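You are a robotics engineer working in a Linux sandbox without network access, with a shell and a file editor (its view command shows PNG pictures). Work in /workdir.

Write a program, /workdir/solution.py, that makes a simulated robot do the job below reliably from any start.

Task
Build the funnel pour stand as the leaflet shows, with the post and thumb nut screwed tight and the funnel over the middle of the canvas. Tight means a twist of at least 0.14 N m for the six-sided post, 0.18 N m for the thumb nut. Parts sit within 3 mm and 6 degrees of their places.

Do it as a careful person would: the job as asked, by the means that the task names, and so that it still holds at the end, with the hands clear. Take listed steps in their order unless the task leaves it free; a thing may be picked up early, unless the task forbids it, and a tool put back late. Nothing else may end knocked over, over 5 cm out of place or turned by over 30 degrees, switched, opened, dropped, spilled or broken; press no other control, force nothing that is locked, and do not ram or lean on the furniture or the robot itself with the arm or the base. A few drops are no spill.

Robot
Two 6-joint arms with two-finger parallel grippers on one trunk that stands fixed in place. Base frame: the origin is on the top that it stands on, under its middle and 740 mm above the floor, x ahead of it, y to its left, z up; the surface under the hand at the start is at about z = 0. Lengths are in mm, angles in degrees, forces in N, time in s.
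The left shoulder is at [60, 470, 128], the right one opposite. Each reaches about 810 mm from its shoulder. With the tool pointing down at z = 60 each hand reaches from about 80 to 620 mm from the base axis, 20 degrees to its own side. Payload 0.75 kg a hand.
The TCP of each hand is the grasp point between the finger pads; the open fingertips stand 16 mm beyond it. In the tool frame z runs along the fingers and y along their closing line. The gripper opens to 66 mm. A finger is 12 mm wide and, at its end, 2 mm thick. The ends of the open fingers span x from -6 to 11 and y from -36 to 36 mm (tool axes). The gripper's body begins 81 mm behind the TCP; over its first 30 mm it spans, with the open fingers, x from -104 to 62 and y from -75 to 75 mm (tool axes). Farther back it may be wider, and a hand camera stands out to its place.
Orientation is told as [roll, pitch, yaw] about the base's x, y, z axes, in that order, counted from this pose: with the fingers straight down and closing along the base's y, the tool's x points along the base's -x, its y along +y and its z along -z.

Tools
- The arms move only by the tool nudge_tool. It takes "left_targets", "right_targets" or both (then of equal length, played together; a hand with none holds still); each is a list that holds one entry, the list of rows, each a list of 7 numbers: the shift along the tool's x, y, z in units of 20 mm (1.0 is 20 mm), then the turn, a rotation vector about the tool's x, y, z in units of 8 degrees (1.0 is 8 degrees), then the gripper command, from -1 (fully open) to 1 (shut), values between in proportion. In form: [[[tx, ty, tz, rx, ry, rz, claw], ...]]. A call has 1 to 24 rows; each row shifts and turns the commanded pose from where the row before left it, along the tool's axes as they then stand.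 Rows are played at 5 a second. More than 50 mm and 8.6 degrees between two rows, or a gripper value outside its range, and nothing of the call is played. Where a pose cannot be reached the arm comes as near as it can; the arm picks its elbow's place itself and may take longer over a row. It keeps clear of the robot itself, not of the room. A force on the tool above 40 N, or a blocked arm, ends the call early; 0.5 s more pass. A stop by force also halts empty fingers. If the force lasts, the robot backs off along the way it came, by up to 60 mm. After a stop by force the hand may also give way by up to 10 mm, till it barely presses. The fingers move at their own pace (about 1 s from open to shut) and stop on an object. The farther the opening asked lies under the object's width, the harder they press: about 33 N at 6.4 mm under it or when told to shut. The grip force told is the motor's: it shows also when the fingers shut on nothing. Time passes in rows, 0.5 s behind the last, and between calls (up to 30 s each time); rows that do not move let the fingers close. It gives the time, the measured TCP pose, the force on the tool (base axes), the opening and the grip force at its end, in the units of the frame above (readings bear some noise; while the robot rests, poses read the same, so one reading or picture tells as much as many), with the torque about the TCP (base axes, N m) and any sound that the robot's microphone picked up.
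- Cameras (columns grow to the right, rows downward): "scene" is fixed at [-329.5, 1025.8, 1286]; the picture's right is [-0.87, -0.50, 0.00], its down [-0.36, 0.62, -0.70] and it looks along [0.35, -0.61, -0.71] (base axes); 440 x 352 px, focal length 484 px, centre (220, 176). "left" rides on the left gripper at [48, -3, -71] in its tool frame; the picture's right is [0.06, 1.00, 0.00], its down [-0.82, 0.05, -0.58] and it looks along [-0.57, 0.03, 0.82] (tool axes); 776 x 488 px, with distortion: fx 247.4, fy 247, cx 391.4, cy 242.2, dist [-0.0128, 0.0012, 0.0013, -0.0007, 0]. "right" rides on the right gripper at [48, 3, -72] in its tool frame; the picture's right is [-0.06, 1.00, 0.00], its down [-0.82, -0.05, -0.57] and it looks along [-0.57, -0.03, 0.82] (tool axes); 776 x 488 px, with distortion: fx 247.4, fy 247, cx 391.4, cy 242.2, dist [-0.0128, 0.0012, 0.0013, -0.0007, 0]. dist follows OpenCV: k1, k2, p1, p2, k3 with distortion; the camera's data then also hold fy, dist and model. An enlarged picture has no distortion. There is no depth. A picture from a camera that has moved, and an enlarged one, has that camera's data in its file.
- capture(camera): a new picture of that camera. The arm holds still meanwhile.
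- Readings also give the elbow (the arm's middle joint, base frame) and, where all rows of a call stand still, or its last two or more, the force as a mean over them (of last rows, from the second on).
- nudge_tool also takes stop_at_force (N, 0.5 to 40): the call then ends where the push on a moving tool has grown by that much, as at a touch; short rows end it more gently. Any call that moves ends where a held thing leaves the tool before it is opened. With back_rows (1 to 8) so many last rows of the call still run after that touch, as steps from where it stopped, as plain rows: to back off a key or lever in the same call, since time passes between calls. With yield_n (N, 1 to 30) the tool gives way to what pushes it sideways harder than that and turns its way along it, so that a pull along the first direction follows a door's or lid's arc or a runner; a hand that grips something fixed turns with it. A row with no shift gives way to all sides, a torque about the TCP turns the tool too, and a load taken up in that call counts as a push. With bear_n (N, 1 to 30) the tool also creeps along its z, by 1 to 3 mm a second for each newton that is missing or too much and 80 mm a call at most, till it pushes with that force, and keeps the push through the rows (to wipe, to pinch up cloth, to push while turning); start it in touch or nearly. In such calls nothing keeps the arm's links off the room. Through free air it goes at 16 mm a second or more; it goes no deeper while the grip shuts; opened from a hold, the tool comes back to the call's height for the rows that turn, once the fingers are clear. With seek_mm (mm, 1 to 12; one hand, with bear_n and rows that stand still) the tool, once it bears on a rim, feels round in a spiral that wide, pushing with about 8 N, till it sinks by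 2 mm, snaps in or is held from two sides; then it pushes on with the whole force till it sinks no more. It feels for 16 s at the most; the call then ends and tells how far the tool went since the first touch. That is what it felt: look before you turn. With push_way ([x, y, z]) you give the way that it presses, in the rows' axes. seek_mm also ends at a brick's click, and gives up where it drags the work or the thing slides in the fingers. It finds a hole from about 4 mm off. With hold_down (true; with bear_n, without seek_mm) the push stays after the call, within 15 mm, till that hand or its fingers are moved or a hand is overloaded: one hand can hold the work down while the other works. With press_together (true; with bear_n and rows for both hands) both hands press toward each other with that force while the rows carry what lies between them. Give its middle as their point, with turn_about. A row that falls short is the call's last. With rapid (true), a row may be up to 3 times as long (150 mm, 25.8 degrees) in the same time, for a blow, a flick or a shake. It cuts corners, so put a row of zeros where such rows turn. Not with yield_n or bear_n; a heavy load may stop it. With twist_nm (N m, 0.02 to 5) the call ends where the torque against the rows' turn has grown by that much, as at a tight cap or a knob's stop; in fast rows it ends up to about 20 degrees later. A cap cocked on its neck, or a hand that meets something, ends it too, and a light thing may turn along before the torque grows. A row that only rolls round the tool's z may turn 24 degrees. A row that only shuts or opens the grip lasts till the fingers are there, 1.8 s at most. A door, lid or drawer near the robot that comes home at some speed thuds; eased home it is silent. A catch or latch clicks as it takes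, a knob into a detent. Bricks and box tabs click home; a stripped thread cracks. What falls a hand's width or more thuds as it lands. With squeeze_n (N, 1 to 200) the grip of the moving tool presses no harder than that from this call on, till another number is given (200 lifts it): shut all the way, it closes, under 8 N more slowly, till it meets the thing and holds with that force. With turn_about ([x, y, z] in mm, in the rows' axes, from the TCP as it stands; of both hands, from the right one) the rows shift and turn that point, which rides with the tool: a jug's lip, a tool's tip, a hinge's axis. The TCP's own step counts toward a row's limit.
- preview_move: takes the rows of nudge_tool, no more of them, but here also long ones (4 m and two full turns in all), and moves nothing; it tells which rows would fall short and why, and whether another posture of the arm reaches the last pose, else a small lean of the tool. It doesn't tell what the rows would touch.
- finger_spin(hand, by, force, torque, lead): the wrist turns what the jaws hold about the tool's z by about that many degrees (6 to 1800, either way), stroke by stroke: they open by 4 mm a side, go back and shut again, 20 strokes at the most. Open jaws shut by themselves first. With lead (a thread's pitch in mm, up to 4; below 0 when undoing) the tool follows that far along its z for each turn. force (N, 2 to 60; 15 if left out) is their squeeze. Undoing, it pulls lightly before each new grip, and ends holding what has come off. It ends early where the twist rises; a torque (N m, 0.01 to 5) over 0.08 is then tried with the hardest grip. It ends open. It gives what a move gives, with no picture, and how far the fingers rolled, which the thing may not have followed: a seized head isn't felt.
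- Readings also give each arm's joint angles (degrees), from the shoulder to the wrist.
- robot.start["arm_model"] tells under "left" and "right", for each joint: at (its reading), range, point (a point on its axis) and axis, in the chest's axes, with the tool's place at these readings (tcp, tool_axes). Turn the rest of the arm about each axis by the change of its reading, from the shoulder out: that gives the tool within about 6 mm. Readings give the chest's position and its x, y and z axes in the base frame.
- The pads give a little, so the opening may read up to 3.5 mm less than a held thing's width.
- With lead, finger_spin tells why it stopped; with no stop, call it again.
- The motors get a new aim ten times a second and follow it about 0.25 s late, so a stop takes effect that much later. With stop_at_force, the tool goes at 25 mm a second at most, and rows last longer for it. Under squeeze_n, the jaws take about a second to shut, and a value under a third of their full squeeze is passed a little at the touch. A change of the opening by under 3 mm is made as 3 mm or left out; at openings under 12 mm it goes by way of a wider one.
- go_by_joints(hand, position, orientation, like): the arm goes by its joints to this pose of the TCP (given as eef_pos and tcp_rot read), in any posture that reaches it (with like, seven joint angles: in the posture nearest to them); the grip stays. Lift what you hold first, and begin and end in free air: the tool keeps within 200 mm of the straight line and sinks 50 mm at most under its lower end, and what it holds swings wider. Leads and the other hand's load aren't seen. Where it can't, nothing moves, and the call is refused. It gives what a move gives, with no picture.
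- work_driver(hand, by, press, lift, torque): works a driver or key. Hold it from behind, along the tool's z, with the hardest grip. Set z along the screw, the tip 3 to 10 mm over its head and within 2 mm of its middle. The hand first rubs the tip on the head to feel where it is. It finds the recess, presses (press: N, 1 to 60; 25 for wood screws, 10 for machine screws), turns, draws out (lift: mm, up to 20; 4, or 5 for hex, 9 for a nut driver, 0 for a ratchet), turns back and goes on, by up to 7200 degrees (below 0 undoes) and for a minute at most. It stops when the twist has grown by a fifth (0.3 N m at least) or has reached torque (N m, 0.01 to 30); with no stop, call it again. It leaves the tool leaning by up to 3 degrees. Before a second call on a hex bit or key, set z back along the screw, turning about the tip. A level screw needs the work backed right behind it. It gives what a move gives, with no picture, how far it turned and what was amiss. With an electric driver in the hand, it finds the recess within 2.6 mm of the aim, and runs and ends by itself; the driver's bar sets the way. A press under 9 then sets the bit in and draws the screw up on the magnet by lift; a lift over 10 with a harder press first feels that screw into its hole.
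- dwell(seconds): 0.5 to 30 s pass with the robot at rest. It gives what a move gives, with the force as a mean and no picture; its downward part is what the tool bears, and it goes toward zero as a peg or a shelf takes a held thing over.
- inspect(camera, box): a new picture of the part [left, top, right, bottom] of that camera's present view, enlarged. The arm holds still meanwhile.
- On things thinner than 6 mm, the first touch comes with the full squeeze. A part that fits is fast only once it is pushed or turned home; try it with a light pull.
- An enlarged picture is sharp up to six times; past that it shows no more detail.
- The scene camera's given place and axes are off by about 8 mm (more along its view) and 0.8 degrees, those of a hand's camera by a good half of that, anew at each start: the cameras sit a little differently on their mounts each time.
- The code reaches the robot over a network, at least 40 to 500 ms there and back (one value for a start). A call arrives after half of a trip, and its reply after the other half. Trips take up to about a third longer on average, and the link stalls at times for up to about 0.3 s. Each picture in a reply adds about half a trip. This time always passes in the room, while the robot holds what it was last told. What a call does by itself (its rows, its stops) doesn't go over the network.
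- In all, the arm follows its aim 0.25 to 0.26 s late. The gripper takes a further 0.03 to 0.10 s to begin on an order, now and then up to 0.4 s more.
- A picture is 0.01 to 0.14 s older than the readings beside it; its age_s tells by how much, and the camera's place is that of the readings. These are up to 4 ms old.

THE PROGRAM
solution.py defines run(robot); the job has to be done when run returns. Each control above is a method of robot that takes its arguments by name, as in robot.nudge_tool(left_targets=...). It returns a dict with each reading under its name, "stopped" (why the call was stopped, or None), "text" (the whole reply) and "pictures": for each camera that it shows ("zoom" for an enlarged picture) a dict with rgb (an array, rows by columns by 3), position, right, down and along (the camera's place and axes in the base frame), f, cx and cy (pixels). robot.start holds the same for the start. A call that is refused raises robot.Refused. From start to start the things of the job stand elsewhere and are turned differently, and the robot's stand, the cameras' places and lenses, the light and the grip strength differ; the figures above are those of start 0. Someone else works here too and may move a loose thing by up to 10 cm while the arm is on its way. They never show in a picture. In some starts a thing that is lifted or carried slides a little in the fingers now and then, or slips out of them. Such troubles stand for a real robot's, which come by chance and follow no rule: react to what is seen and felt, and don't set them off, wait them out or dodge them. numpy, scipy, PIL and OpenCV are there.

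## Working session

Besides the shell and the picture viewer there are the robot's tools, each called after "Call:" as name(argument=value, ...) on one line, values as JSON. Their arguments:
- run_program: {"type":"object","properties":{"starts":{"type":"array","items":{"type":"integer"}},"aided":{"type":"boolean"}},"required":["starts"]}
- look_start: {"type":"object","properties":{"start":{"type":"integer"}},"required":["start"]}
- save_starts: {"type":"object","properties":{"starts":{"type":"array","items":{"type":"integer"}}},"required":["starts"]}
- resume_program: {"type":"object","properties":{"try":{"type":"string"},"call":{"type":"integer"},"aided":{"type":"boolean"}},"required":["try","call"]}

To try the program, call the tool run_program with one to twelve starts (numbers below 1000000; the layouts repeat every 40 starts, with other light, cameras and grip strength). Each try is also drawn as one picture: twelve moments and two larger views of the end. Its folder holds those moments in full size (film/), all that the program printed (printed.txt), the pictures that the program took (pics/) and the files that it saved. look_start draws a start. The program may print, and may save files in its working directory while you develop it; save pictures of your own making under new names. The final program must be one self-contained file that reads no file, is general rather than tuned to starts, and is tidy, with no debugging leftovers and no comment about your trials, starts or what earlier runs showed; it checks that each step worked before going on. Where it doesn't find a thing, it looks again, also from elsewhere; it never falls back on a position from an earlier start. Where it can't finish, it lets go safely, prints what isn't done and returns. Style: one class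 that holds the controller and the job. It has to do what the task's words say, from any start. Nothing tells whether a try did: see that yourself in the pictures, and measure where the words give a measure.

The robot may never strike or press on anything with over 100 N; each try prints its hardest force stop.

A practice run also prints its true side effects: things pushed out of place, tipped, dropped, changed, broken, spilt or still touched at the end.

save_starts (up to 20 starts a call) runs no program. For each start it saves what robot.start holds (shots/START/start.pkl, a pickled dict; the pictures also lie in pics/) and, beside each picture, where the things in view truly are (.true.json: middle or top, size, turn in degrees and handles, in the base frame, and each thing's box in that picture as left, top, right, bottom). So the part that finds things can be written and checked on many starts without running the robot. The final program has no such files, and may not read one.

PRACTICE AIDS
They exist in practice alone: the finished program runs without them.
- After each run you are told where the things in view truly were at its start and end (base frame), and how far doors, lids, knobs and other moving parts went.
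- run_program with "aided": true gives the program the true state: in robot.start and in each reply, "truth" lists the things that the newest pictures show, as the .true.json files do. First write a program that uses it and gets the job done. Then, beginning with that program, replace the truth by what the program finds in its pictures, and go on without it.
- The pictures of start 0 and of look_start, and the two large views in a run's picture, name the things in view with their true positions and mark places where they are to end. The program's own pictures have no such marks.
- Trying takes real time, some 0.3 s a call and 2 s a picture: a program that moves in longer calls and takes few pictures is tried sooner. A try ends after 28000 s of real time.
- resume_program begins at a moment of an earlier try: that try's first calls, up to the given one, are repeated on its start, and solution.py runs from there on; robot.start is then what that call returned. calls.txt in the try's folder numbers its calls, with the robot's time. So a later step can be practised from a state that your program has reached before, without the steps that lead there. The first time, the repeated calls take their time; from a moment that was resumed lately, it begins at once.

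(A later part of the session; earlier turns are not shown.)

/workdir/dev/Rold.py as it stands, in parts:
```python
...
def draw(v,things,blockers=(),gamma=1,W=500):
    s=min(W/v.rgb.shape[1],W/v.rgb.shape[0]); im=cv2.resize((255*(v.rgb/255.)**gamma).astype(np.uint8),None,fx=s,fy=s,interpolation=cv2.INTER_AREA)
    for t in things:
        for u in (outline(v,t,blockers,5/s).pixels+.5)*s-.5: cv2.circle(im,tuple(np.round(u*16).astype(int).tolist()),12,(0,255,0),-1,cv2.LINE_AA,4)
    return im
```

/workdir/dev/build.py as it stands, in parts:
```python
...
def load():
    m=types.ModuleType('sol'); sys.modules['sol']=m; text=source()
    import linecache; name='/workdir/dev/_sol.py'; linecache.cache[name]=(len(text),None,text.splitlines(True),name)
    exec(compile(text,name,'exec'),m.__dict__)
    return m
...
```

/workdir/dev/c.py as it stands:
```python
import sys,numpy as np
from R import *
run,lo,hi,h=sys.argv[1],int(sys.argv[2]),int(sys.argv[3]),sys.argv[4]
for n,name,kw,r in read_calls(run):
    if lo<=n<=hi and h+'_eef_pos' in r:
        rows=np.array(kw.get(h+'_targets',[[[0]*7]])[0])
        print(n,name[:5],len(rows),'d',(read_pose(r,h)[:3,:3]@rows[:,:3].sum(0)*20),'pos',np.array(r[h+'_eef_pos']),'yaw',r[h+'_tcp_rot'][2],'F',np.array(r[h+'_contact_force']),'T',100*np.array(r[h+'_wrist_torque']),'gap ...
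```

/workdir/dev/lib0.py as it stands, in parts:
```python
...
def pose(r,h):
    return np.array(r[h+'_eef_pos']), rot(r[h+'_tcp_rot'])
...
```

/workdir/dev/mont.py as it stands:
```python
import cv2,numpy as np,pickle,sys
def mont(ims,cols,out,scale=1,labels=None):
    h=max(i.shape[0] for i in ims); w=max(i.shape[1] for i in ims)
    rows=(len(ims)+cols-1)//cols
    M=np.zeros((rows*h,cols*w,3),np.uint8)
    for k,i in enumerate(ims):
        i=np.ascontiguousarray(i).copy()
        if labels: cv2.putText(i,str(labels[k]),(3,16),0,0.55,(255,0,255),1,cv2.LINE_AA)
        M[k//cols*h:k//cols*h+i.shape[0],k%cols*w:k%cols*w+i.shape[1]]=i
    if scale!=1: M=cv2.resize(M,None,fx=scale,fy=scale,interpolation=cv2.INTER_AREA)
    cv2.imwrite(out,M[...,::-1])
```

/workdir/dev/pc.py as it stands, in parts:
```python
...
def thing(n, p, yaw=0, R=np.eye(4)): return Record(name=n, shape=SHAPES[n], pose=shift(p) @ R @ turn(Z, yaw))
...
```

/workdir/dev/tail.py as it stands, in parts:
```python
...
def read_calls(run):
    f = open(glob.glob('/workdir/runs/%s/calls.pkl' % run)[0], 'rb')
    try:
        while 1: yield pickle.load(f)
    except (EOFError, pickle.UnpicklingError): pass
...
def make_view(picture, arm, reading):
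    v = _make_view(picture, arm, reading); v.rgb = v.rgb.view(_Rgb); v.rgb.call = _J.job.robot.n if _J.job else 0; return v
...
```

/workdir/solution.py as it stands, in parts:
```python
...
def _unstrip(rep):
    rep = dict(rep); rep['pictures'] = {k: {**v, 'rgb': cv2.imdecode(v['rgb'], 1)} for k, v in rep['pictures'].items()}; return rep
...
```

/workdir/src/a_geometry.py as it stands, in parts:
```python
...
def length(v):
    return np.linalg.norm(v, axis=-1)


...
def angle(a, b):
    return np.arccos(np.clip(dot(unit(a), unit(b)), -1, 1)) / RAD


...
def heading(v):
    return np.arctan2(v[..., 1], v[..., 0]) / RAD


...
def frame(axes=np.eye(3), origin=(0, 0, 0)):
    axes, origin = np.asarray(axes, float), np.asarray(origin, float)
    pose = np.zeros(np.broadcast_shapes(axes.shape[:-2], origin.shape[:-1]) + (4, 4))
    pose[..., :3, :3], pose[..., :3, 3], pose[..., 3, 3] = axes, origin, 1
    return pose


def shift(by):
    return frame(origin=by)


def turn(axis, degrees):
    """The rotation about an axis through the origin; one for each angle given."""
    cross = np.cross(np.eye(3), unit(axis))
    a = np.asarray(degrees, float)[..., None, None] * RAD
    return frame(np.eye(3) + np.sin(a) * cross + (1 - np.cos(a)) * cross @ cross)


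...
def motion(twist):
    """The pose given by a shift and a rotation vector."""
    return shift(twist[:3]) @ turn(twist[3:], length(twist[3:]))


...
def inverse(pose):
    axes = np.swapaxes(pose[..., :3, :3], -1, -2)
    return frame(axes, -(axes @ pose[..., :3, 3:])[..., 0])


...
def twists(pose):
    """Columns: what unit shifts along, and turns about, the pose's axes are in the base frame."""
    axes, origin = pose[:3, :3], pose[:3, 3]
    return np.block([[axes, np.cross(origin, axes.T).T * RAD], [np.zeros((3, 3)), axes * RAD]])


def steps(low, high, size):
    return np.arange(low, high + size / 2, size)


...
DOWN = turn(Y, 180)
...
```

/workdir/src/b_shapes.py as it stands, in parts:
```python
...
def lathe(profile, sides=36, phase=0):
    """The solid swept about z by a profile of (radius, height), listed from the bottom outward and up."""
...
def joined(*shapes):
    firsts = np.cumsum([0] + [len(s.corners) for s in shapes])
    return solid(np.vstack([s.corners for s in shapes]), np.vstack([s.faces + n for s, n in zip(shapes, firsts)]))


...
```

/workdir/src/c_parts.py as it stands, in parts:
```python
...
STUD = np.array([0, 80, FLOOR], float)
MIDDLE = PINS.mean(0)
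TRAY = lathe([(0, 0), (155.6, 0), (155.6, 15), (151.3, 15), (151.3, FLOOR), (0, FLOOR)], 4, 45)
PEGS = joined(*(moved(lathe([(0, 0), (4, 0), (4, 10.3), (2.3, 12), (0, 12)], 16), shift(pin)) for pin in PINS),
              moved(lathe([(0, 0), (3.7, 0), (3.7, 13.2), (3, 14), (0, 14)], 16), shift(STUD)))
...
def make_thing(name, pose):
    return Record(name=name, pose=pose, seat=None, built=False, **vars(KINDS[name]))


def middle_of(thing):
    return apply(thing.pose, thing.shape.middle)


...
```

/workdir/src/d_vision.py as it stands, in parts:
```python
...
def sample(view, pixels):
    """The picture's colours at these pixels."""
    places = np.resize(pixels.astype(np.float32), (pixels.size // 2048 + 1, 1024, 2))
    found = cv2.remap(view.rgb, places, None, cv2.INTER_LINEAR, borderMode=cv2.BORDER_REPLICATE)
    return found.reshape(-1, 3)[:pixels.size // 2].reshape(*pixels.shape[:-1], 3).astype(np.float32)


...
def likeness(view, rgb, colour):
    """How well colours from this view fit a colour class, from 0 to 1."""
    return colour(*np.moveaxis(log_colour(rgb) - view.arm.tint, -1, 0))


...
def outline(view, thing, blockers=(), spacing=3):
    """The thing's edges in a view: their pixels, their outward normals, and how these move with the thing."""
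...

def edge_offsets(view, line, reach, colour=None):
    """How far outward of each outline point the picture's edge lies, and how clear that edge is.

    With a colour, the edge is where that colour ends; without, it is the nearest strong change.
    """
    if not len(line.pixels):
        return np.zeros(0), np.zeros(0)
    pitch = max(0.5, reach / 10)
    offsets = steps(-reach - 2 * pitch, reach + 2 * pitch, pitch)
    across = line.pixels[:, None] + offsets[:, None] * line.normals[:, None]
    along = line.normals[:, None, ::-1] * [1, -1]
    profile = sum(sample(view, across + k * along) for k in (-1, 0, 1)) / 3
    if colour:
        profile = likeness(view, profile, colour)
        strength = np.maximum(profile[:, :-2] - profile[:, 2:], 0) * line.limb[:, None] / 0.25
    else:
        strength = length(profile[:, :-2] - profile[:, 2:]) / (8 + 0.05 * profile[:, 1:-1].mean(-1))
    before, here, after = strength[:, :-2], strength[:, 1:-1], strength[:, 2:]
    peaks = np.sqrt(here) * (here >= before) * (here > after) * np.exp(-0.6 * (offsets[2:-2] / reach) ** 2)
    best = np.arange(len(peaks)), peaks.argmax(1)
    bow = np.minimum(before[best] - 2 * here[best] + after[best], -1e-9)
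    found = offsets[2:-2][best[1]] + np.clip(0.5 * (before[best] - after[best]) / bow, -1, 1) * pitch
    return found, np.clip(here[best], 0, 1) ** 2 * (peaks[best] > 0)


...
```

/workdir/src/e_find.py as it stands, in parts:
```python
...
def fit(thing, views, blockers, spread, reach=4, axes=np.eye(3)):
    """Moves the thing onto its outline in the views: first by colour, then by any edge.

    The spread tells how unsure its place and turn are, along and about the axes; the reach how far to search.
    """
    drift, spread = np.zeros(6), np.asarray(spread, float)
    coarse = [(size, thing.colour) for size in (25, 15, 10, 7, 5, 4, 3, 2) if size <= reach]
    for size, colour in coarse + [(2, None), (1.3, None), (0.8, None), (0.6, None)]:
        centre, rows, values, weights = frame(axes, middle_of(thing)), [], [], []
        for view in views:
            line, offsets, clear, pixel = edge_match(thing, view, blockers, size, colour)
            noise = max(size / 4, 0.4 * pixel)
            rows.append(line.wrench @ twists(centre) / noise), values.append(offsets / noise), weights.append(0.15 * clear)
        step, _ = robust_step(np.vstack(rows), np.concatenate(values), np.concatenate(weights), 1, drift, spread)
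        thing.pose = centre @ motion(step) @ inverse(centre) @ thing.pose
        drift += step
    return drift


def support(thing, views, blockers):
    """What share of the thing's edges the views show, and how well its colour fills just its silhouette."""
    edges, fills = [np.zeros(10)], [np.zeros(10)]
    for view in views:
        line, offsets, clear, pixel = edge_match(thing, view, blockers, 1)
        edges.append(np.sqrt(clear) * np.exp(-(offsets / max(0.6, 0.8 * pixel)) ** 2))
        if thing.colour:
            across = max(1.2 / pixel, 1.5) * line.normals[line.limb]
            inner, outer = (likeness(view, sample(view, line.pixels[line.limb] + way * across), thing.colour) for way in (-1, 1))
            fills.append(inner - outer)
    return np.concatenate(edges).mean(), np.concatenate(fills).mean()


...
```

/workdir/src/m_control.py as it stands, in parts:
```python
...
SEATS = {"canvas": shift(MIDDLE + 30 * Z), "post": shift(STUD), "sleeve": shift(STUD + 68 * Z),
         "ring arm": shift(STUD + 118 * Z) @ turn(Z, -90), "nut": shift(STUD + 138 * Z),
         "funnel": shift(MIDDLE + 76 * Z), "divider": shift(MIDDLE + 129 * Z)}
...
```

```bash
cd /workdir/dev; python3 - <<'E'
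s=open('../src/e_find.py').read()
s=s.replace('''def support(thing, views, blockers):''','''def seek(thing, views, blockers, spread, axes=np.eye(3)):
    """Tries thousands of small moves within the spread, and fits the thing from the one that the views bear out best."""
    centre, spread, offsets = frame(axes, middle_of(thing)), np.asarray(spread, float), steps(-12, 12, 0.25)
    rows, marks = [], []
    for view in views:
        pixel = length(view.eye - middle_of(thing)) / view.focus[0]
        line = outline(view, thing, blockers, 2 / pixel)
        profile = profiles(view, line, offsets / pixel)
        strength = contrast(profile)
        peaks = np.minimum(strength, 1) * (strength == ndimage.maximum_filter1d(strength, 5))
        mark = np.minimum(6 * ndimage.gaussian_filter1d(peaks, 2.4), 1)
        colour = likeness(view, profile[:, 1:-1], thing.colour) * line.limb[:, None]
        mark[:, 5:-5] += 0.5 * (colour[:, :-10] - colour[:, 10:])
        rows.append(line.wrench @ twists(centre) * pixel / 0.25), marks.append(mark)
    rows, marks = np.vstack(rows), np.vstack(marks)
    dice, moves = np.random.default_rng(0), np.zeros((1, 6))
    for share in (1, 0.4, 0.15):
        moves = np.vstack([moves, np.resize(moves, (3000, 6)) + share * spread * dice.normal(size=(3000, 6))])
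        index = np.clip((moves @ rows.T + marks.shape[1] / 2).astype(int), 0, marks.shape[1] - 1)
        scores = marks[np.arange(len(marks)), index].sum(1) / (len(marks) + 10) - 0.005 * length(moves / spread) ** 2
        moves = moves[np.argsort(-scores)[:30]]
    thing.pose = centre @ motion(moves[0]) @ inverse(centre) @ thing.pose
    fit(thing, views, blockers, spread, 0, axes)


def support(thing, views, blockers):''')
s=s.replace('''    for size, colour in coarse + [(2, None), (1.3, None), (0.8, None), (0.6, None)]:''','''    for size, colour in coarse + [(size, None) for size in (2, 1.3, 0.8, 0.6) if size < reach + 1.5]:''')
open('../src/e_find.py','w').write(s)
s=open('../src/d_vision.py').read()
s=s.replace('''def edge_offsets(view''','''def profiles(view, line, offsets):
    """The picture's colours so many pixels outward of each outline point."""
    across = line.pixels[:, None] + offsets[:, None] * line.normals[:, None]
    along = line.normals[:, None, ::-1] * [1, -1]
    return sum(sample(view, across + k * along) for k in (-1, 0, 1)) / 3


def contrast(profile):
    """How fast the colour changes along profiles; a clear edge has 1 or more."""
    return length(profile[:, :-2] - profile[:, 2:]) / (8 + 0.05 * profile[:, 1:-1].mean(-1))


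def edge_offsets(view''')
s=s.replace('''    across = line.pixels[:, None] + offsets[:, None] * line.normals[:, None]
    along = line.normals[:, None, ::-1] * [1, -1]
    profile = sum(sample(view, across + k * along) for k in (-1, 0, 1)) / 3
    if colour:''','''    profile = profiles(view, line, offsets)
    if colour:''').replace('''        strength = length(profile[:, :-2] - profile[:, 2:]) / (8 + 0.05 * profile[:, 1:-1].mean(-1))
''','''        strength = contrast(profile)
''')
open('../src/d_vision.py','w').write(s)
E
cat > v4.py <<'E'
from Rold import *
for run in ('027_start3','027_start36'):
  for s in pickle.load(open('/tmp/%s.snap'%run,'rb')):
    g=s['grip'] if s['grip'] is not None else shift((4.8,-.4,22.2))@turn(Y,-15)@DOWN
    b=[make_thing(s['name'],s['views'][0].tool@g)]; out=[]
    for V in (s['views'][:1],s['views']):
        pan=make_thing('pan',s['pan']); t=time.time(); seek(pan,V,b,(2.5,2.5,1.2,.2,.2,1)); out.append('%s %.1f %.2f/%.2f'%(pan.pose[:3,3],heading(pan.pose[:3,0]),*support(pan,V,b)))
    t=time.time()-t; r=b[0]; v=s['views'][1:]; s0=support(r,v,[]); seek(r,v,[],(2.5,.7,2.5,1.5,8,1.5),v[0].tool[:3,:3]); g1=inverse(v[0].tool)@r.pose
    print(s['n'],s['name'],' | '.join(out),'%.2f'%t,'grip',g[:3,3],100*g[:2,2],'%.2f ->'%s0[0],g1[:3,3],100*g1[:2,2],'%.2f'%support(r,v,[])[0])
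E
python3 v4.py
```

```text
221 riser [252.5   5.    1.3] -87.4 0.56/0.88 | [252.7   5.    1.4] -87.3 0.57/0.89 0.13 grip [-0.2  0.  22.7] [ 0.2 -0.2] 0.79 -> [-0.2 -0.1 22.7] [ 0.4 -0.2] 0.80
264 riser [253.    5.4   1.4] -87.4 0.65/0.93 | [252.6   5.1   1.4] -87.4 0.67/0.93 0.11 grip [-0.7  0.  23.6] [-0.7 -0.5] 0.79 -> [-0.7  0.  23.5] [ 0.4 -0.5] 0.80
315 riser [252.6   4.6   1.5] -87.3 0.51/0.17 | [252.5   4.6   1.5] -87.3 0.48/0.34 0.13 grip [ 1.1 -0.7 27.8] [-25.5   2.1] 0.49 -> [ 4.  -0.1 25.1] [-28.4  -0.4] 0.74
330 riser [252.9   4.5   1.6] -87.3 0.51/0.17 | [252.8   4.5   1.5] -87.3 0.46/0.34 0.13 grip [ 2.4 -0.4 26.4] [-36.1   1.8] 0.60 -> [ 5.6 -0.3 23.2] [-38.9   1.4] 0.83
341 riser [253.4   4.5   2. ] -87.3 0.53/0.18 | [253.2   4.2   1.9] -87.1 0.48/0.50 0.16 grip [ 2.4 -0.2 26.4] [-35.8   1.1] 0.59 -> [ 5.6 -0.3 23.3] [-38.6   0.9] 0.81
353 riser [253.1   4.3   1.8] -87.2 0.53/0.18 | [253.    4.1   1.9] -87.1 0.46/0.50 0.16 grip [ 3.  -0.2 21.6] [-27.6   0.6] 0.60 -> [ 5.6 -0.3 23.3] [-38.5   1. ] 0.82
364 riser [252.6   4.8   1.4] -87.3 0.54/0.17 | [252.6   4.8   1.7] -87.3 0.53/0.42 0.14 grip [ 5.  -0.4 23.2] [-36.8   0.4] 0.58 -> [ 4.4 -0.2 23.3] [-29.7   0.2] 0.73
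375 riser [252.8   1.4   2.1] -87.4 0.46/0.71 | [252.9   3.9   2.4] -87.1 0.50/0.55 0.15 grip [ 1.6 -0.6 26.1] [-28.6   1.8] 0.54 -> [ 4.7 -0.2 23.1] [-31.7   0. ] 0.74
415 riser [252.6   4.6   1.1] -87.4 0.50/0.71 | [252.6   4.6   1.6] -87.4 0.51/0.81 0.15 grip [ 1.  -0.1 24.9] [-4.7  0.1] 0.76 -> [ 0.9 -0.1 25. ] [-4.7  0.3] 0.76
456 riser [253.1   2.9   2. ] -87.4 0.56/0.62 | [253.    4.5   2. ] -87.5 0.53/0.68 0.10 grip [ 4.8 -0.4 22.2] [25.9  0. ] 0.36 -> [-2.8 -1.4 25.6] [39.3  3. ] 0.59
490 riser [253.2   5.1   1.8] -87.4 0.54/0.74 | [253.2   4.8   1.7] -87.4 0.58/0.84 0.09 grip [-1.7 -0.1 24.6] [-3.5 -0.5] 0.72 -> [-1.7 -0.1 24.5] [-3.1 -0.3] 0.73
598 post [252.9   4.8   0.7] -87.7 0.32/0.60 | [252.7   3.9  -0.1] -87.0 0.36/0.62 0.11 grip [ 0.3  0.6 74.3] [-1.   0.4] 0.74 -> [ 0.3  0.7 74.3] [-1.   0.2] 0.78
126 riser [267.9  15.    1.5] 101.7 0.66/0.94 | [267.8  15.4   1.5] 101.8 0.70/0.94 0.10 grip [ 0.2 -0.3 25.2] [-5.1 -0.3] 0.82 -> [ 0.2 -0.3 24.2] [-0.2 -0.2] 0.87
137 riser [268.1  14.7   1.4] 101.7 0.65/0.94 | [267.9  15.2   1.5] 101.8 0.70/0.94 0.11 grip [ 2.7  0.1 24.1] [-20.2  -2.3] 0.78 -> [ 2.7  0.  24.1] [-20.2  -2.3] 0.78
148 riser [267.6  15.4   1.8] 102.0 0.68/0.95 | [267.6  15.5   1.8] 102.0 0.75/0.96 0.12 grip [ 3.3  0.1 23.6] [-21.2  -3. ] 0.75 -> [ 3.3  0.1 23.6] [-21.2  -2.9] 0.76
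161 riser [267.6  15.2   1.7] 102.0 0.68/0.94 | [267.6  15.3   1.6] 102.0 0.76/0.95 0.12 grip [ 4.3  0.1 23.1] [-27.9  -2.8] 0.75 -> [ 4.4  0.1 23.1] [-28.   -2.7] 0.75
173 riser [267.2  15.3   1.6] 102.0 0.69/0.93 | [267.4  15.4   1.5] 102.0 0.77/0.94 0.13 grip [ 4.7  0.1 22.9] [-31.1  -2.8] 0.76 -> [ 4.7  0.1 22.9] [-31.   -2.7] 0.77
210 riser [267.7  15.3   1.6] 101.9 0.66/0.94 | [267.7  15.4   1.6] 101.9 0.69/0.94 0.11 grip [ 0.  -0.3 22.4] [-1.  -0.4] 0.82 -> [ 0.  -0.3 22.2] [ 0.  -0.1] 0.84
223 riser [268.   14.4   1.3] 101.6 0.64/0.94 | [267.9  15.4   1.4] 101.8 0.67/0.94 0.11 grip [ 0.6 -0.1 22.5] [-8.3 -1.6] 0.82 -> [ 0.6 -0.2 22.3] [-7.1 -1.5] 0.82
233 riser [268.   15.2   1.6] 101.8 0.65/0.94 | [267.8  15.2   1.7] 101.9 0.72/0.95 0.11 grip [ 1.  -0.2 23.7] [-9.7 -1.2] 0.83 -> [ 0.9 -0.3 23.2] [-5.5 -0.5] 0.85
245 riser [268.   14.5   1.4] 101.6 0.65/0.94 | [267.7  15.4   1.6] 101.9 0.71/0.95 0.11 grip [ 1.3 -0.2 23.5] [-11.1  -0.7] 0.82 -> [ 1.2 -0.3 23.2] [-8.4 -0.6] 0.85
258 riser [268.2  14.8   1.7] 101.7 0.65/0.94 | [267.9  15.2   1.8] 101.9 0.71/0.95 0.11 grip [ 2.3 -0.1 22.9] [-17.1  -1.8] 0.78 -> [ 2.2 -0.1 22.7] [-14.8  -1.7] 0.79
305 riser [267.7  14.8   1.7] 102.1 0.59/0.89 | [267.7  14.8   1.6] 102.1 0.61/0.88 0.12 grip [ 0.8 -0.4 24.1] [-3.7  0. ] 0.77 -> [ 0.9 -0.4 24.1] [-4.   0.5] 0.77
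346 riser [267.4  15.6   1. ] 101.9 0.69/0.91 | [267.4  15.8   0.9] 102.1 0.74/0.95 0.11 grip [ 2.2 -0.1 21. ] [-15.1   7. ] 0.83 -> [ 2.3 -0.1 21. ] [-15.3   7.4] 0.84
356 riser [267.1  16.3   1.9] 101.8 0.69/0.93 | [267.2  16.1   1.6] 102.0 0.75/0.96 0.11 grip [ 2.2 -0.1 20.8] [-13.8   6.6] 0.83 -> [ 2.1 -0.1 20.7] [-11.9   6.5] 0.86
398 riser [267.7  14.3   1.9] 102.2 0.51/0.55 | [267.7  15.    2. ] 101.9 0.55/0.61 0.16 grip [ 4.8 -0.4 22.2] [25.9  0. ] 0.35 -> [ 1.6  0.4 21.5] [14.8 -2.3] 0.44
432 riser [267.3  14.7   1.1] 101.8 0.59/0.84 | [267.4  14.7   1.3] 101.9 0.62/0.90 0.14 grip [-0.3 -0.3 25.7] [-4.2  0.1] 0.82 -> [-0.3 -0.4 25.5] [-3.   0.3] 0.80
561 post [267.   15.1   0.8] 102.0 0.49/0.62 | [267.   15.2   1. ] 102.1 0.48/0.62 0.14 grip [-0.3  0.4 73.1] [-0.3  0.9] 0.83 -> [-0.3  0.4 73. ] [-0.1  0.9] 0.83
572 post [267.1  15.    0.6] 102.0 0.51/0.61 | [266.9  15.2   1.9] 102.0 0.49/0.65 0.13 grip [-0.2  0.6 73. ] [-0.3  0.6] 0.87 -> [-0.2  0.7 72.9] [-0.2  0.5] 0.86
583 post [266.9  15.5   2.4] 101.9 0.50/0.62 | [267.1  15.1   0.9] 102.0 0.48/0.59 0.15 grip [ 1.4  0.7 73. ] [-2.8  0.4] 0.83 -> [ 1.4  0.8 72.9] [-2.8  0.3] 0.83
594 post [267.1  15.    0.6] 102.0 0.51/0.62 | [267.1  15.    0.6] 102.0 0.46/0.59 0.12 grip [ 1.4  0.8 72.9] [-2.9  0.3] 0.82 -> [ 1.5  0.8 72.8] [-2.8  0.3] 0.83
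```

```bash
cd /workdir/dev; cat > v10.py <<'E'
from Rold import *
S=[s for run in ('027_start3','027_start36') for s in pickle.load(open('/tmp/%s.snap'%run,'rb')) if s['n'] in (221,264,315,415,490,598,126,148,210,305,346,432,561) and s['grip'] is not None]
for s in S:
    s['b']=[make_thing(s['name'],s['views'][0].tool@s['grip'])]; pan=make_thing('pan',s['pan']); seek(pan,s['views'],s['b'],(2.5,2.5,1.2,.2,.2,1)); s['pan']=pan.pose
for H,T,F in [(15,3,8),(16,3,8),(17,3,8),(14,3,8),(16,2.5,8),(16,3.5,8),(16,3,7),(16,3,9)]:
    sh=joined(lathe([(0,0),(155.56,0),(155.56,H),((110-T)*2**.5,H),((110-T)*2**.5,F),(0,F)],4,45),PEGS); r=[]
    for s in S:
        pan=make_thing('pan',s['pan']); pan.shape=sh; fit(pan,s['views'],s['b'],(2.5,2.5,1.2,.2,.2,1),1); r.append([*support(pan,s['views'],s['b']),pan.pose[2,3]])
    print(H,T,F,np.round(np.mean(r,0),3).tolist())
E
python3 v10.py
```

```text
15 3 8 [0.595, 0.806, 1.244]
16 3 8 [0.607, 0.818, 0.651]
17 3 8 [0.577, 0.802, 0.279]
14 3 8 [0.554, 0.68, 1.662]
16 2.5 8 [0.575, 0.693, 0.406]
16 3.5 8 [0.582, 0.828, 0.929]
16 3 7 [0.591, 0.821, 0.743]
16 3 9 [0.594, 0.816, 0.434]
```

```bash
cd /workdir/dev; sed -i 's/(155.6, 15), (151.3, 15)/(155.6, 16), (151.3, 16)/' ../src/c_parts.py; grep -n -A32 "install post" ../runs/027_start36/out.txt | head -60 | cut -c1-150; sed 's/from R /from Rold /; s/for n,name,kw,r in read_calls(run)/for n,(name,kw,r) in enumerate(read_calls(run))/' c.py > cold.py; python3 cold.py 027_start36 559 605 right | cut -c1-170
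```

```text
135:#536  install post
136-#546    find post [ 407.1 -359.     4.8] t0 h1 0.73/0.20 
137-#546    on_seat False [-394.6 -139.5   -8.6] 
138-#546    plan_move right 0.0 pick [ 407.3 -359.1   79.8] lean 0>148 place [189.4  -1.7  88.3] lean 0>-64  
139-#550    confirm [ 407.  -358.7    5. ] t0 h1 0.64 
140-#555    take_hold post in tool [-0.8  0.3 74.3] F[2.3 0.2 7.4] gap 20.3 
141-#556    insert right post
142-#561      track_pan True [266.9  14.9   0. ] t0 h102 0.58 
143-#561      measure_grip in tool [-0.3  0.4 73.1] axis [  -0.3    0.9 -100. ] 0.83 
144-#567      lower False miss [-0.4 -0.3 10.1] F[ 1.1  3.  15.8] gap 20.3 
145-#572      track_pan True [267.   14.7   0. ] t0 h102 0.62 
146-#572      measure_grip in tool [-0.2  0.6 73. ] axis [  -0.3    0.6 -100. ] 0.86 
147-#578      lower False miss [-1.   1.2 10.3] F[ 0.3  4.3 18.4] gap 20.3 
148-#583      track_pan True [267.1  14.8   0. ] t0 h102 0.61 
149-#583      measure_grip in tool [ 1.4  0.7 73. ] axis [  -2.8    0.4 -100. ] 0.83 
150-#589      lower False miss [-0.9  0.4  9.6] F[ 0.5  4.3 14.5] gap 20.3 
151-#594      track_pan True [267.1  14.7   0. ] t0 h102 0.64 
152-#594      measure_grip in tool [ 1.4  0.8 72.9] axis [  -2.9    0.3 -100. ] 0.82 
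153-#602      lower True miss [ 0.7 -0.4  1.3] F[ 2.3  6.8 11.2] gap 20.3 
154-#616    find post [149.6  74.2  31.8] t96 h61 0.32/0.23 (7s)
155-#616    find post [164.4  32.7  19.5] t89 h7 0.29/0.20 (8s)
156-#616    search post
157-#625      find post [207.6 175.   16.4] t88 h81 0.24/0.20 (9s)
158-#634      find post [ 187.4 -186.3    9.1] t87 h-41 0.20/0.13 (8s)
159-#645      find post [261.5 115.1  11.1] t86 h-148 0.29/0.12 (8s)
160-#656      find post [ 496.8 -160.9   21.5] t95 h-32 0.29/0.28 (6s)
161-#666      find post [507.6  41.6  14.2] t92 h-10 0.35/0.32 (6s)
162-#676      find post [ 199.3 -374.7    6.4] t84 h137 0.21/0.23 (5s)
163-#686      find post [200.  328.9  14.3] t87 h-54 0.23/0.22 (4s)
164-#696      find post [ 352.3 -299.2   74.1] t93 h80 0.43/0.28 (4s)
165-#704    find post [ 334.1 -303.5   65.6] t90 h91 0.32/0.24 (4s)
166-#704    find post [ 333.8 -303.5   65.6] t90 h91 0.32/0.24 (6s)
167-#704    search post
--
179:#789  install post
180-#798    find post [ 334.6 -310.    -4.7] t71 h140 0.23/0.17 (4s)
181-#798    find post [ 205.9 -227.6   67.4] t91 h-110 0.22/0.13 (6s)
182-#798    search post
183-#807      find post [498.1 -64.7  18. ] t89 h-8 0.26/0.09 (6s)
184-#817      find post [ 304.5 -249.7   70.7] t92 h-76 0.20/0.14 (5s)
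185-#826      find post [ 615.8 -284.4   62.4] t88 h-163 0.21/0.21 (4s)
186-#835      find post [ 181.  -101.5   12.3] t89 h75 0.20/0.13 (7s)
187-#844      find post [497.   52.8  18.4] t92 h146 0.34/0.26 (7s)
188-#854      find post [341.8 179.8  17.9] t96 h15 0.25/0.18 (8s)
189-#863      find post [499.6  60.7  20.2] t95 h117 0.35/0.24 (8s)
190-#872      find post [153.2 422.9  15.6] t86 h130 0.23/0.13 (6s)
191-#881      find post [656.4 215.3  16.6] t96 h41 0.39/0.42 (6s)
192-#881      SETBACK the post isn't to be found
193-#881  recover
194:#883  install post
195-#892    find post [ 212.5 -228.    70.8] t94 h-176 0.22/0.14 (4s)
196-#892    find post [ 221.6 -229.9   66.9] t91 h-110 0.22/0.14 (6s)
197-#892    search post
198-#901      find post [ 395.9 -387.1   25.3] t99 h-109 0.18/0.13 (6s)
199-#911      find post [ 265.5 -344.3    3.6] t83 h-56 0.16/0.18 (5s)
200-#920      find post [ 427.6 -378.5    2.1] t84 h160 0.19/0.21 (4s)
201-#929      find post [328.8 -72.5  22.8] t93 h-40 0.23/0.20 (8s)
202-#938      find post [500.9 -54.9  17.9] t93 h19 0.29/0.28 (7s)
203-#948      find post [332.9 248.6  15.4] t89 h176 0.35/0.22 (7s)
204-#957      find post [499.2  58.1  19.8] t95 h131 0.32/0.28 (8s)
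559 dwell 1 d [0. 0. 0.] pos [190.8   2.  115.6] yaw 72.2 F [-0.1  2.1  1.8] T [-30.   5.  -2.] gap 20.3 
562 nudge 2 d [-0.1 -1.7 -5.8] pos [191.    0.1 107.4] yaw 72.2 F [1.3 6.5 2.7] T [-34.   4.   0.] gap 20.3 
563 nudge 2 d [-3.1  0.9 -0.4] pos [190.3   0.4 105.9] yaw 72.5 F [2.5 6.  2.3] T [-34.   0.  -2.] gap 20.3 
564 nudge 3 d [-0.3 -0.4 -9.5] pos [189.    0.3  99.2] yaw 72.0 F [ 0.5 -1.7  1.7] T [-16.  -9.   0.] gap 20.3 
565 nudge 2 d [ 1.6  0.2 -0.1] pos [188.6   0.6  97.6] yaw 72.5 F [-2.  -4.8 -1.6] T [ 24. -18.   4.] gap 20.3 
566 nudge 4 d [ 0.2 -2.3 -9.9] pos [188.6  -0.3  96.3] yaw 72.4 F [ 1.6  6.7 13.8] T [-57.   6.   6.] gap 20.3 
567 nudge 5 d [ 0.3 -0.1 -3. ] pos [189.    0.3  96.5] yaw 72.4 F [ 1.1  3.  15.8] T [-64.   4.   4.] gap 20.3 
568 nudge 4 d [ 0.2  1.7 35.8] pos [188.7  -3.8 103.6] yaw 72.2 F [ 0.3  1.8 -9.2] T [ 31. -21.  -1.] gap 20.3 
569 nudge 2 d [-0.1  4.  -1.9] pos [189.6   0.7 113.7] yaw 72.2 F [ -3.4 -13.1  -5.6] T [34. -3. -3.] gap 20.3 
570 dwell 1 d [0. 0. 0.] pos [189.7   0.9 114.1] yaw 72.2 F [ -3.1 -14.5  -5.8] T [33. -4. -2.] gap 20.3 
573 nudge 2 d [ -0.5  -1.4 -11.2] pos [191.2   2.3 109.5] yaw 72.1 F [0.9 2.4 3.7] T [-29.  17.   1.] gap 20.3 
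574 nudge 2 d [-2.3 -1.6 -0.8] pos [189.7  -0.4 105.7] yaw 72.4 F [1.6 7.9 1.4] T [-37.  -4.   0.] gap 20.3 
575 nudge 3 d [-0.2  0.8 -5.8] pos [188.8   0.7 104. ] yaw 72.5 F [-0.4  0.3  2.3] T [-36.   0.   3.] gap 20.3 
576 nudge 3 d [ 2.4 -0.7 -5.3] pos [187.5   1.7  98.5] yaw 72.2 F [0.4 2.7 3.6] T [-31.  17.  -1.] gap 20.3 
577 nudge 4 d [ 2.6 -1.3 -8.3] pos [188.5   2.   96.5] yaw 72.2 F [ 2.3  9.1 14.2] T [-48.  31.  -4.] gap 20.3 
578 nudge 5 d [ 0.  0. -3.] pos [188.5   1.7  96.5] yaw 72.3 F [ 0.3  4.3 18.4] T [-77.  25.  -4.] gap 20.3 
579 nudge 4 d [-0.5  2.7 35.8] pos [189.1  -0.8 101.3] yaw 72.4 F [ 0.4  1.4 -9.8] T [33.  2. -2.] gap 20.3 
580 nudge 2 d [-0.3  0.9  0.5] pos [190.7   0.1 113.5] yaw 72.5 F [ -4.3 -12.3  -7. ] T [32. -1. -3.] gap 20.3 
581 dwell 1 d [0. 0. 0.] pos [190.7   0.2 113.8] yaw 72.5 F [ -3.3 -10.5  -6. ] T [33.  5. -4.] gap 20.3 
584 nudge 2 d [-0.1 -0.7  2. ] pos [191.    1.4 110.2] yaw 72.2 F [ 5.1 21.4 -1.4] T [-30.   7.   1.] gap 20.3 
585 nudge 2 d [-0.2 -1.2 -4. ] pos [191.6   0.6 106.5] yaw 72.2 F [ 5.7 17.3 -2.1] T [-33.  19.  -2.] gap 20.3 
586 nudge 3 d [ -1.   -1.1 -17. ] pos [191.6  -0.8 101.4] yaw 72.1 F [1.  5.1 2.9] T [-28.   8.   3.] gap 20.3 
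587 nudge 2 d [-0.8  3.5  0. ] pos [190.3  -0.4  98.2] yaw 72.4 F [ -3.7 -15.7  -3.9] T [-12. -10.   2.] gap 20.3 
588 nudge 4 d [  0.4  -1.9 -10.7] pos [190.1   0.9  96. ] yaw 72.3 F [ 2.   5.2 12. ] T [-65.  14.   0.] gap 20.3 
589 nudge 4 d [ 1.1 -0.3 -3. ] pos [189.9   0.6  95.8] yaw 72.4 F [ 0.5  4.3 14.5] T [-91.  23.   4.] gap 20.3 
590 nudge 4 d [ 0.2  1.9 35.7] pos [189.6  -0.2 105.6] yaw 72.3 F [  0.2   1.1 -10.1] T [ 29. -18.   4.] gap 20.3 
591 nudge 2 d [-1.4  0.7  7.7] pos [189.8   0.2 113.3] yaw 72.3 F [ 0.6  1.9 -9.7] T [ 27. -18.   0.] gap 20.3 
592 dwell 1 d [0. 0. 0.] pos [189.9   0.4 113.6] yaw 72.3 F [  1.    2.7 -10. ] T [ 30. -22.   0.] gap 20.3 
595 nudge 2 d [ -2.1  -1.7 -23. ] pos [190.2   1.5 109.3] yaw 72.2 F [1.8 2.  2.4] T [-24.  21.   1.] gap 20.3 
596 nudge 2 d [-2.3 -2.6 -3.1] pos [187.4  -1.1 104.4] yaw 72.1 F [-1.6 -7.4 -1.2] T [36. -1. -2.] gap 20.3 
597 nudge 2 d [ 2.5  2.4 14.7] pos [186.8   1.1 105.7] yaw 72.7 F [ 2.7 15.4 -3.1] T [-34.   7.   2.] gap 20.3 
598 nudge 2 d [ 2.  -1.1  0.5] pos [189.1   0.9 106.5] yaw 72.3 F [ 4. 13. -5.] T [17.  6. -2.] gap 20.3 
599 nudge 3 d [ -2.4  -0.8 -15.1] pos [188.3   0.5 103.3] yaw 72.0 F [2.3 7.2 2.5] T [-36.  -2.   3.] gap 20.3 
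600 nudge 3 d [ 0.  -0.3 -4.8] pos [188.4   0.5 101.9] yaw 72.4 F [1.2 3.9 2.4] T [-31.  13.  -2.] gap 20.3 
601 nudge 5 d [ -0.3  -0.3 -11.7] pos [188.7  -0.2  91.5] yaw 72.3 F [1.1 2.9 3.3] T [-33.  19.  -1.] gap 20.3 
602 nudge 4 d [-0.2  0.  -7. ] pos [188.9  -0.1  87.4] yaw 72.3 F [ 2.3  6.8 11.2] T [-51.  24.  -2.] gap 20.3 
603 nudge 24 d [0. 0. 0.] pos [192.5   2.9  86.1] yaw -138.0 F [-0.3 -3.1  1.2] T [ 34. -67. -34.] gap 22.0 
604 nudge 24 d [0. 0. 0.] pos [187.8   3.2  85.7] yaw -74.9 F [1.7 8.4 5.1] T [-27.  15.   4.] gap 22.4 
605 nudge 2 d [ 0.3 -0.2  4.3] pos [187.8   3.1  85.7] yaw -75.0 F [ 0.8  1.7 -3.2] T [47. -9.  3.] gap 22.4 
```

```bash
cd /workdir; grep -l "seek_mm" dev/*.py runs/*/solution.py; grep -h "seek_mm" dev/*.py | cut -c1-250; grep -l bear_n dev/*.py; grep -h -i "spiral\|sank\|felt" runs/01*/printed.txt runs/01*/out.txt 2>/dev/null | head -10 | cut -c1-250; ls dev
```

```text
dev/p2.py
runs/015_start39/solution.py
            J.send(L, np.zeros((3, 6)), bear_n=8, seek_mm=5); said(J); status(J, L, '  seek', goal(0 * Z)); L.play *= 0
dev/p2.py
  #32 nudge_tool STOP stopped in row 3 (left hand): it sank and bears again, or is held from two sides; the commanded pose is now the measured one
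   >> left joints allow a turn about the tool's z of: [180.0, -160.0] | the left tool went since the first touch: [-2.7, 2.8, -6.1] | stopped in row 3 (left hand): it sank and bears again, or is held from two sides; the commanded pose is now the meas
  #80 nudge_tool STOP stopped in row 3 (left hand): it sank and bears again, or is held from two sides; the commanded pose is now the measured one
   >> left joints allow a turn about the tool's z of: [200.0, -150.0] | the left tool went since the first touch: [-0.6, -7.9, -10.8] | stopped in row 3 (left hand): it sank and bears again, or is held from two sides; the commanded pose is now the me
007_start2.ba
007_start2.cal
007_start2.poses
007_start39.ba
007_start39.cal
007_start39.poses
025_1.cal
025_1.things
025_11.cal
025_11.things
025_13.cal
025_13.things
025_18.cal
025_18.things
025_2.cal
025_2.things
025_22.cal
025_22.things
025_24.cal
025_24.things
025_27.cal
025_27.things
025_28.cal
025_28.things
025_39.cal
025_39.things
025_5.cal
025_5.things
025_9.cal
025_9.things
M.py
R.py
Rold.py
S.py
__pycache__
build.py
c.py
cold.py
kin.py
lib0.py
mk.py
mont.py
p1.py
p10.py
p11.py
p12.py
p2.py
p3.py
p4.py
p5.py
p6.py
p7.py
p8.py
p9.py
pc.py
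pics.py
t1.py
t10.py
t11.py
t12.py
t13.py
t14.py
t15.py
t16.py
t17.py
t18.py
t19.py
t2.py
t3.py
t4.py
t5.py
t6.py
t7.py
t8.py
t9.py
tail.py
tail_old.py
truth.py
u1.py
u10.py
u11.py
u12.py
u2.py
u3.py
u4.py
u5.py
u6.py
u7.py
u8.py
u9.py
v1.py
v10.py
v2.py
v3.py
v4.py
v5.py
v6.py
v7.py
v8.py
v9.py
vis.py
```

```bash
cd /workdir; cat dev/p2.py | cut -c1-220; grep -B6 -A6 "it sank" runs/015_start39/printed.txt runs/015_start39/out.txt 2>/dev/null | cut -c1-260 | head -60
```

```text
def run(robot):
    J = FunnelStand(Recorder(robot)); load_cal(J, '007_start39'); L, R = J.arms
    go(J, R, tool_pose([200, -330, 250], 30))
    pan = shift([305, 10, 0]) @ turn(Z, -90); pins = apply(pan, PINS); log(pins)
    t = thing('riser', [358, 174, 6])
    pick(J, L, t, lambda t: tool_pose(t.pose[:3, 3] + 24 * Z, -60), 40, 20)
    J.glide(L, shift(60 * Z) @ L.tool); inhand(J, L)
    P = pins[2]; at = lambda d: shift(P + d - t.pose[:3, 3]) @ L.tool
    goal = lambda d: shift(P + d) @ inverse(L.grip)
    G0 = tool_pose(P + 24 * Z, -60); go(J, L, shift(50 * Z) @ G0, 130)
    pin = Record(shape=PIN_SHAPE, pose=shift(P)); v = J.look(L, P + 20 * Z, 40); log('pin', fit(pin, [v], [3, 2, 1, 1], [3, 3, .1, .01, .01, .01], blockers=[t])); P = pin.pose[:3, 3]
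    def goal(d):
        T = tool_pose([0, 0, 0], -60); T = swing((T @ L.grip)[:3, 2], Z) @ T
        return shift(P + d - (T @ L.grip)[:3, 3]) @ T
    for off in ([0, 0], [1, 0], [0, 2], [-2, 0], [0, -3], [3, 0], [4, 0]):
        o = np.r_[off, 0.]
        J.settle(L, goal(o + 16 * Z)); status(J, L, 'over %s' % off, goal(0 * Z))
        J.glide(L, goal(o + 4 * Z), stride=3, touching=True); status(J, L, '  down', goal(0 * Z))
        J.glide(L, shift((goal(-2 * Z)[2, 3] - L.tool[2, 3]) * Z) @ L.tool, stride=3, touching=True); status(J, L, '  down', goal(0 * Z))
        if L.tool[2, 3] > goal(3 * Z)[2, 3]:
            J.send(L, np.zeros((3, 6)), bear_n=8, seek_mm=5); said(J); status(J, L, '  seek', goal(0 * Z)); L.play *= 0
        J.glide(L, shift(25 * Z) @ L.tool, stride=4); status(J, L, '  up', goal(0 * Z)); inhand(J, L)
    J.settle(L, goal(16 * Z)); J.glide(L, goal(-2 * Z), stride=3, touching=True); status(J, L, '  down', goal(0 * Z))
    J.set_gap(L, 34); L.held = None; J.glide(L, shift(50 * Z) @ L.tool); J.look(L, P, 40)
runs/015_start39/out.txt-#24   down tcp [244.68  67.7   32.87] z [-0. -0. -1.] miss [ 0.07 -0.84 -0.37] F [-0.1 -0.4 10.3] T [ 0.37  0.03 -0.09] gap 22.8 19.6
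runs/015_start39/out.txt-#25   up tcp [244.21  69.59  52.01] z [-0.01  0.01 -1.  ] miss [-0.39  1.05 18.77] F [-0.9  0.6 -7.5] T [-0.25 -0.21 -0.09] gap 22.8 19.1
runs/015_start39/out.txt-inhand [ 0.03 -0.14 -0.25  0.4  -0.08 -0.57] axis [ 0.01 -0.02  1.  ]
runs/015_start39/out.txt-#29 over [1, 0] tcp [245.52  68.54  49.27] z [ 0.   -0.01 -1.  ] miss [ 0.93 -0.21 15.78] F [  6.8 -14.6  -2.6] T [ 0.36  0.13 -0.03] gap 22.8 19.5
runs/015_start39/out.txt-#30   down tcp [247.02  67.59  44.1 ] z [ 0.01 -0.02 -1.  ] miss [ 2.43 -1.16 10.61] F [ 0.5 -2.4 10.6] T [ 0.31  0.19 -0.02] gap 22.8 19.5
runs/015_start39/out.txt-#31   down tcp [249.94  63.57  42.08] z [ 0.02 -0.05 -1.  ] miss [ 5.35 -5.18  8.59] F [ 0.2 -0.7 14.8] T [0.32 0.12 0.01] gap 22.8 19.3
runs/015_start39/out.txt:  #32 nudge_tool STOP stopped in row 3 (left hand): it sank and bears again, or is held from two sides; the commanded pose is now the measured one
runs/015_start39/out.txt:   >> left joints allow a turn about the tool's z of: [180.0, -160.0] | the left tool went since the first touch: [-2.7, 2.8, -6.1] | stopped in row 3 (left hand): it sank and bears again, or is held from two sides; the commanded pose 
runs/015_start39/out.txt-#32   seek tcp [246.94  66.3   35.87] z [ 0.01 -0.06 -1.  ] miss [ 2.35 -2.45  2.38] F [-3.2  5.  -1.7] T [-0.33 -0.25 -0.05] gap 22.8 19.7
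runs/015_start39/out.txt-#33   up tcp [246.13  68.66  54.75] z [ 0.   -0.04 -1.  ] miss [ 1.54 -0.09 21.26] F [ 0.5 -0.3 -7.5] T [-0.27 -0.21 -0.05] gap 22.8 19.2
runs/015_start39/out.txt-inhand [-0.33  0.75  0.05  7.52  4.7  -0.91] axis [ 0.08 -0.1   0.99]
runs/015_start39/out.txt-#39 over [0, 2] tcp [245.2   71.13  50.65] z [ 0.09 -0.14 -0.99] miss [ 1.14  1.74 17.04] F [-1.7  3.5  2.3] T [0.23 0.21 0.05] gap 22.8 19.8
runs/015_start39/out.txt-#40   down tcp [245.51  68.82  40.73] z [ 0.09 -0.15 -0.98] miss [ 1.44 -0.57  7.12] F [ 2. -4.  6.] T [0.24 0.16 0.04] gap 22.8 19.3
runs/015_start39/out.txt-#41   down tcp [245.27  68.65  34.74] z [ 0.09 -0.15 -0.98] miss [ 1.21 -0.74  1.13] F [-1.5  1.8 10.9] T [ 0.26  0.17 -0.01] gap 22.8 19.0
--
runs/015_start39/out.txt-#70   seek tcp [248.24  65.64  42.46] z [ 0.24 -0.43 -0.87] miss [ 5.66 -6.4  10.95] F [-5.1  4.9  8.7] T [-0.44  0.05  0.06] gap 22.8 19.0
runs/015_start39/out.txt-#71   up tcp [254.4   75.32  50.53] z [ 0.23 -0.38 -0.89] miss [11.81  3.27 19.02] F [-0.4 -0.3 -8.7] T [-0.25 -0.18 -0.07] gap 22.8 19.4
runs/015_start39/out.txt-inhand [ 0.17 -0.3   0.15  5.52  2.93  0.29] axis [ 0.04 -0.1   0.99]
runs/015_start39/out.txt-#77 over [4, 0] tcp [245.46  73.29  47.13] z [ 0.27 -0.48 -0.84] miss [ 3.47  0.17 16.13] F [-2.7  3.   1.1] T [-0.22 -0.22 -0.07] gap 22.8 19.4
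runs/015_start39/out.txt-#78   down tcp [247.78  71.24  42.76] z [ 0.28 -0.48 -0.83] miss [ 5.8  -1.88 11.76] F [-2.4  3.9 13.8] T [0.33 0.21 0.11] gap 22.8 19.4
runs/015_start39/out.txt-#79   down tcp [249.92  66.06  42.84] z [ 0.29 -0.51 -0.81] miss [ 7.93 -7.06 11.85] F [-1.5  2.  19.5] T [0.38 0.25 0.1 ] gap 22.8 18.9
runs/015_start39/out.txt:  #80 nudge_tool STOP stopped in row 3 (left hand): it sank and bears again, or is held from two sides; the commanded pose is now the measured one
runs/015_start39/out.txt:   >> left joints allow a turn about the tool's z of: [200.0, -150.0] | the left tool went since the first touch: [-0.6, -7.9, -10.8] | stopped in row 3 (left hand): it sank and bears again, or is held from two sides; the commanded pos
runs/015_start39/out.txt-#80   seek tcp [249.18  57.91  32.2 ] z [ 0.3  -0.51 -0.81] miss [  7.2  -15.21   1.2 ] F [0.7 0.1 0.3] T [-0.01  0.13  0.06] gap 22.8 19.9
runs/015_start39/out.txt-#81   up tcp [249.43  60.01  51.64] z [ 0.3  -0.5  -0.81] miss [  7.44 -13.11  20.64] F [ 0.8  0.  -8.2] T [-0.33 -0.1  -0.15] gap 22.8 19.8
runs/015_start39/out.txt-inhand [ 0.11 -0.14 -0.03  1.45  0.9   0.43] axis [-0.02  0.    1.  ]
runs/015_start39/out.txt-#88   down tcp [242.81  72.52  34.21] z [ 0.29 -0.5  -0.82] miss [ 1.06 -0.93  3.31] F [ 3.1 -6.3  5.1] T [0.23 0.03 0.21] gap 22.8 19.6
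```

```bash
cd /workdir/dev; cat > v11.py <<'E'
from Rold import *
ims=[]
for run,lo,hi,pan in (('027_start36',607,617,shift((267,15,0))@turn(Z,102)),('027_start3',607,622,shift((252.7,4.6,0))@turn(Z,-87.3))):
    B,arms,V=pickle.load(open('/tmp/%s.views'%run,'rb')); A={a.hand:a for a in arms}; V=[]
    for n,c in enumerate(read_calls(run)):
        if n>hi: break
        if c[0] in('capture','inspect'):
            if n>=lo: h=c[1]['camera']; V.append(make_view(list(sol._unstrip(c[2])['pictures'].values())[0],A[h],last))
        else: last=c[2]
    V=V[:4]; p=make_thing('pan',pan); cv=make_thing('canvas',pan@SEATS['canvas']); seek(p,V,[cv],(4,4,1.2,.2,.2,2)); print(p.pose[:3,3],support(p,V,[cv]))
    best=[]
    for yaw in (0,20,40):
        t=make_thing('post',p.pose@shift(STUD+4*Z)@turn(Z,yaw)); seek(t,V,[cv,p],(1.5,1.5,2.5,.7,.7,10)); best.append((support(t,V,[cv,p]),t)); print((inverse(p.pose)@t.pose)[:3,3],heading(t.pose[:3,0]),angle(t.pose[:3,2],Z),best[-1][0],[support(t,[v],[cv,p]) for v in V[1::2]])
    t=max(best,key=lambda b:b[0][0])[1]; ims+=[draw(v,[t],[cv,p],W=600) for v in V[1::2]]
mont(ims,4,'../pics/a.png')
E
python3 v11.py
```

```text
[267.9  15.5  -1.2] (np.float64(0.5373576998086803), np.float64(0.6008647677112899))
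[-0.8 81.4 15.3] 105.18082584733386 0.3590089020005578 (np.float64(0.4708676170460215), np.float64(-0.04124537753638717)) [(np.float64(0.4484526797993769), np.float64(-0.004391108054280932)), (np.float64(0.5320013594320029), np.float64(-0.07532433577161014))]
[-0.3 81.6 15.3] 135.23472935185993 0.1341817898458475 (np.float64(0.5791668360974426), np.float64(-0.04695954711348922)) [(np.float64(0.4618994568535502), np.float64(-0.010362954739013004)), (np.float64(0.7832943040438877), np.float64(-0.08181652504464855))]
[-0.4 81.7 15.4] 135.15903005635008 0.13436783778352065 (np.float64(0.5793687078660651), np.float64(-0.04584623952589092)) [(np.float64(0.4616729713174583), np.float64(-0.009355419320486934)), (np.float64(0.783609428652583), np.float64(-0.07984016258592551))]
[256.4   1.8   0.1] (np.float64(0.5717979984045078), np.float64(0.6589365658591511))
[-0.2 80.6 12.1] -115.86505268912978 0.2575948396212186 (np.float64(0.7769813144290075), np.float64(0.07992550032125303)) [(np.float64(0.8394251289787243), np.float64(0.09383983002383099)), (np.float64(0.7992323176909479), np.float64(0.04622776121706575))]
[-0.2 80.6 12. ] -55.915559022640515 0.2296158799132709 (np.float64(0.7793937237312129), np.float64(0.07649050336895567)) [(np.float64(0.8406055224065919), np.float64(0.09211895569942101)), (np.float64(0.8062081356052683), np.float64(0.043874604694814565))]
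[-0.2 80.6 12.1] -55.91721637232151 0.2378160469947805 (np.float64(0.7795029313664682), np.float64(0.07612484354864467)) [(np.float64(0.8426472990361964), np.float64(0.09123166888581272)), (np.float64(0.8055154439151355), np.float64(0.04358743432785449))]
```

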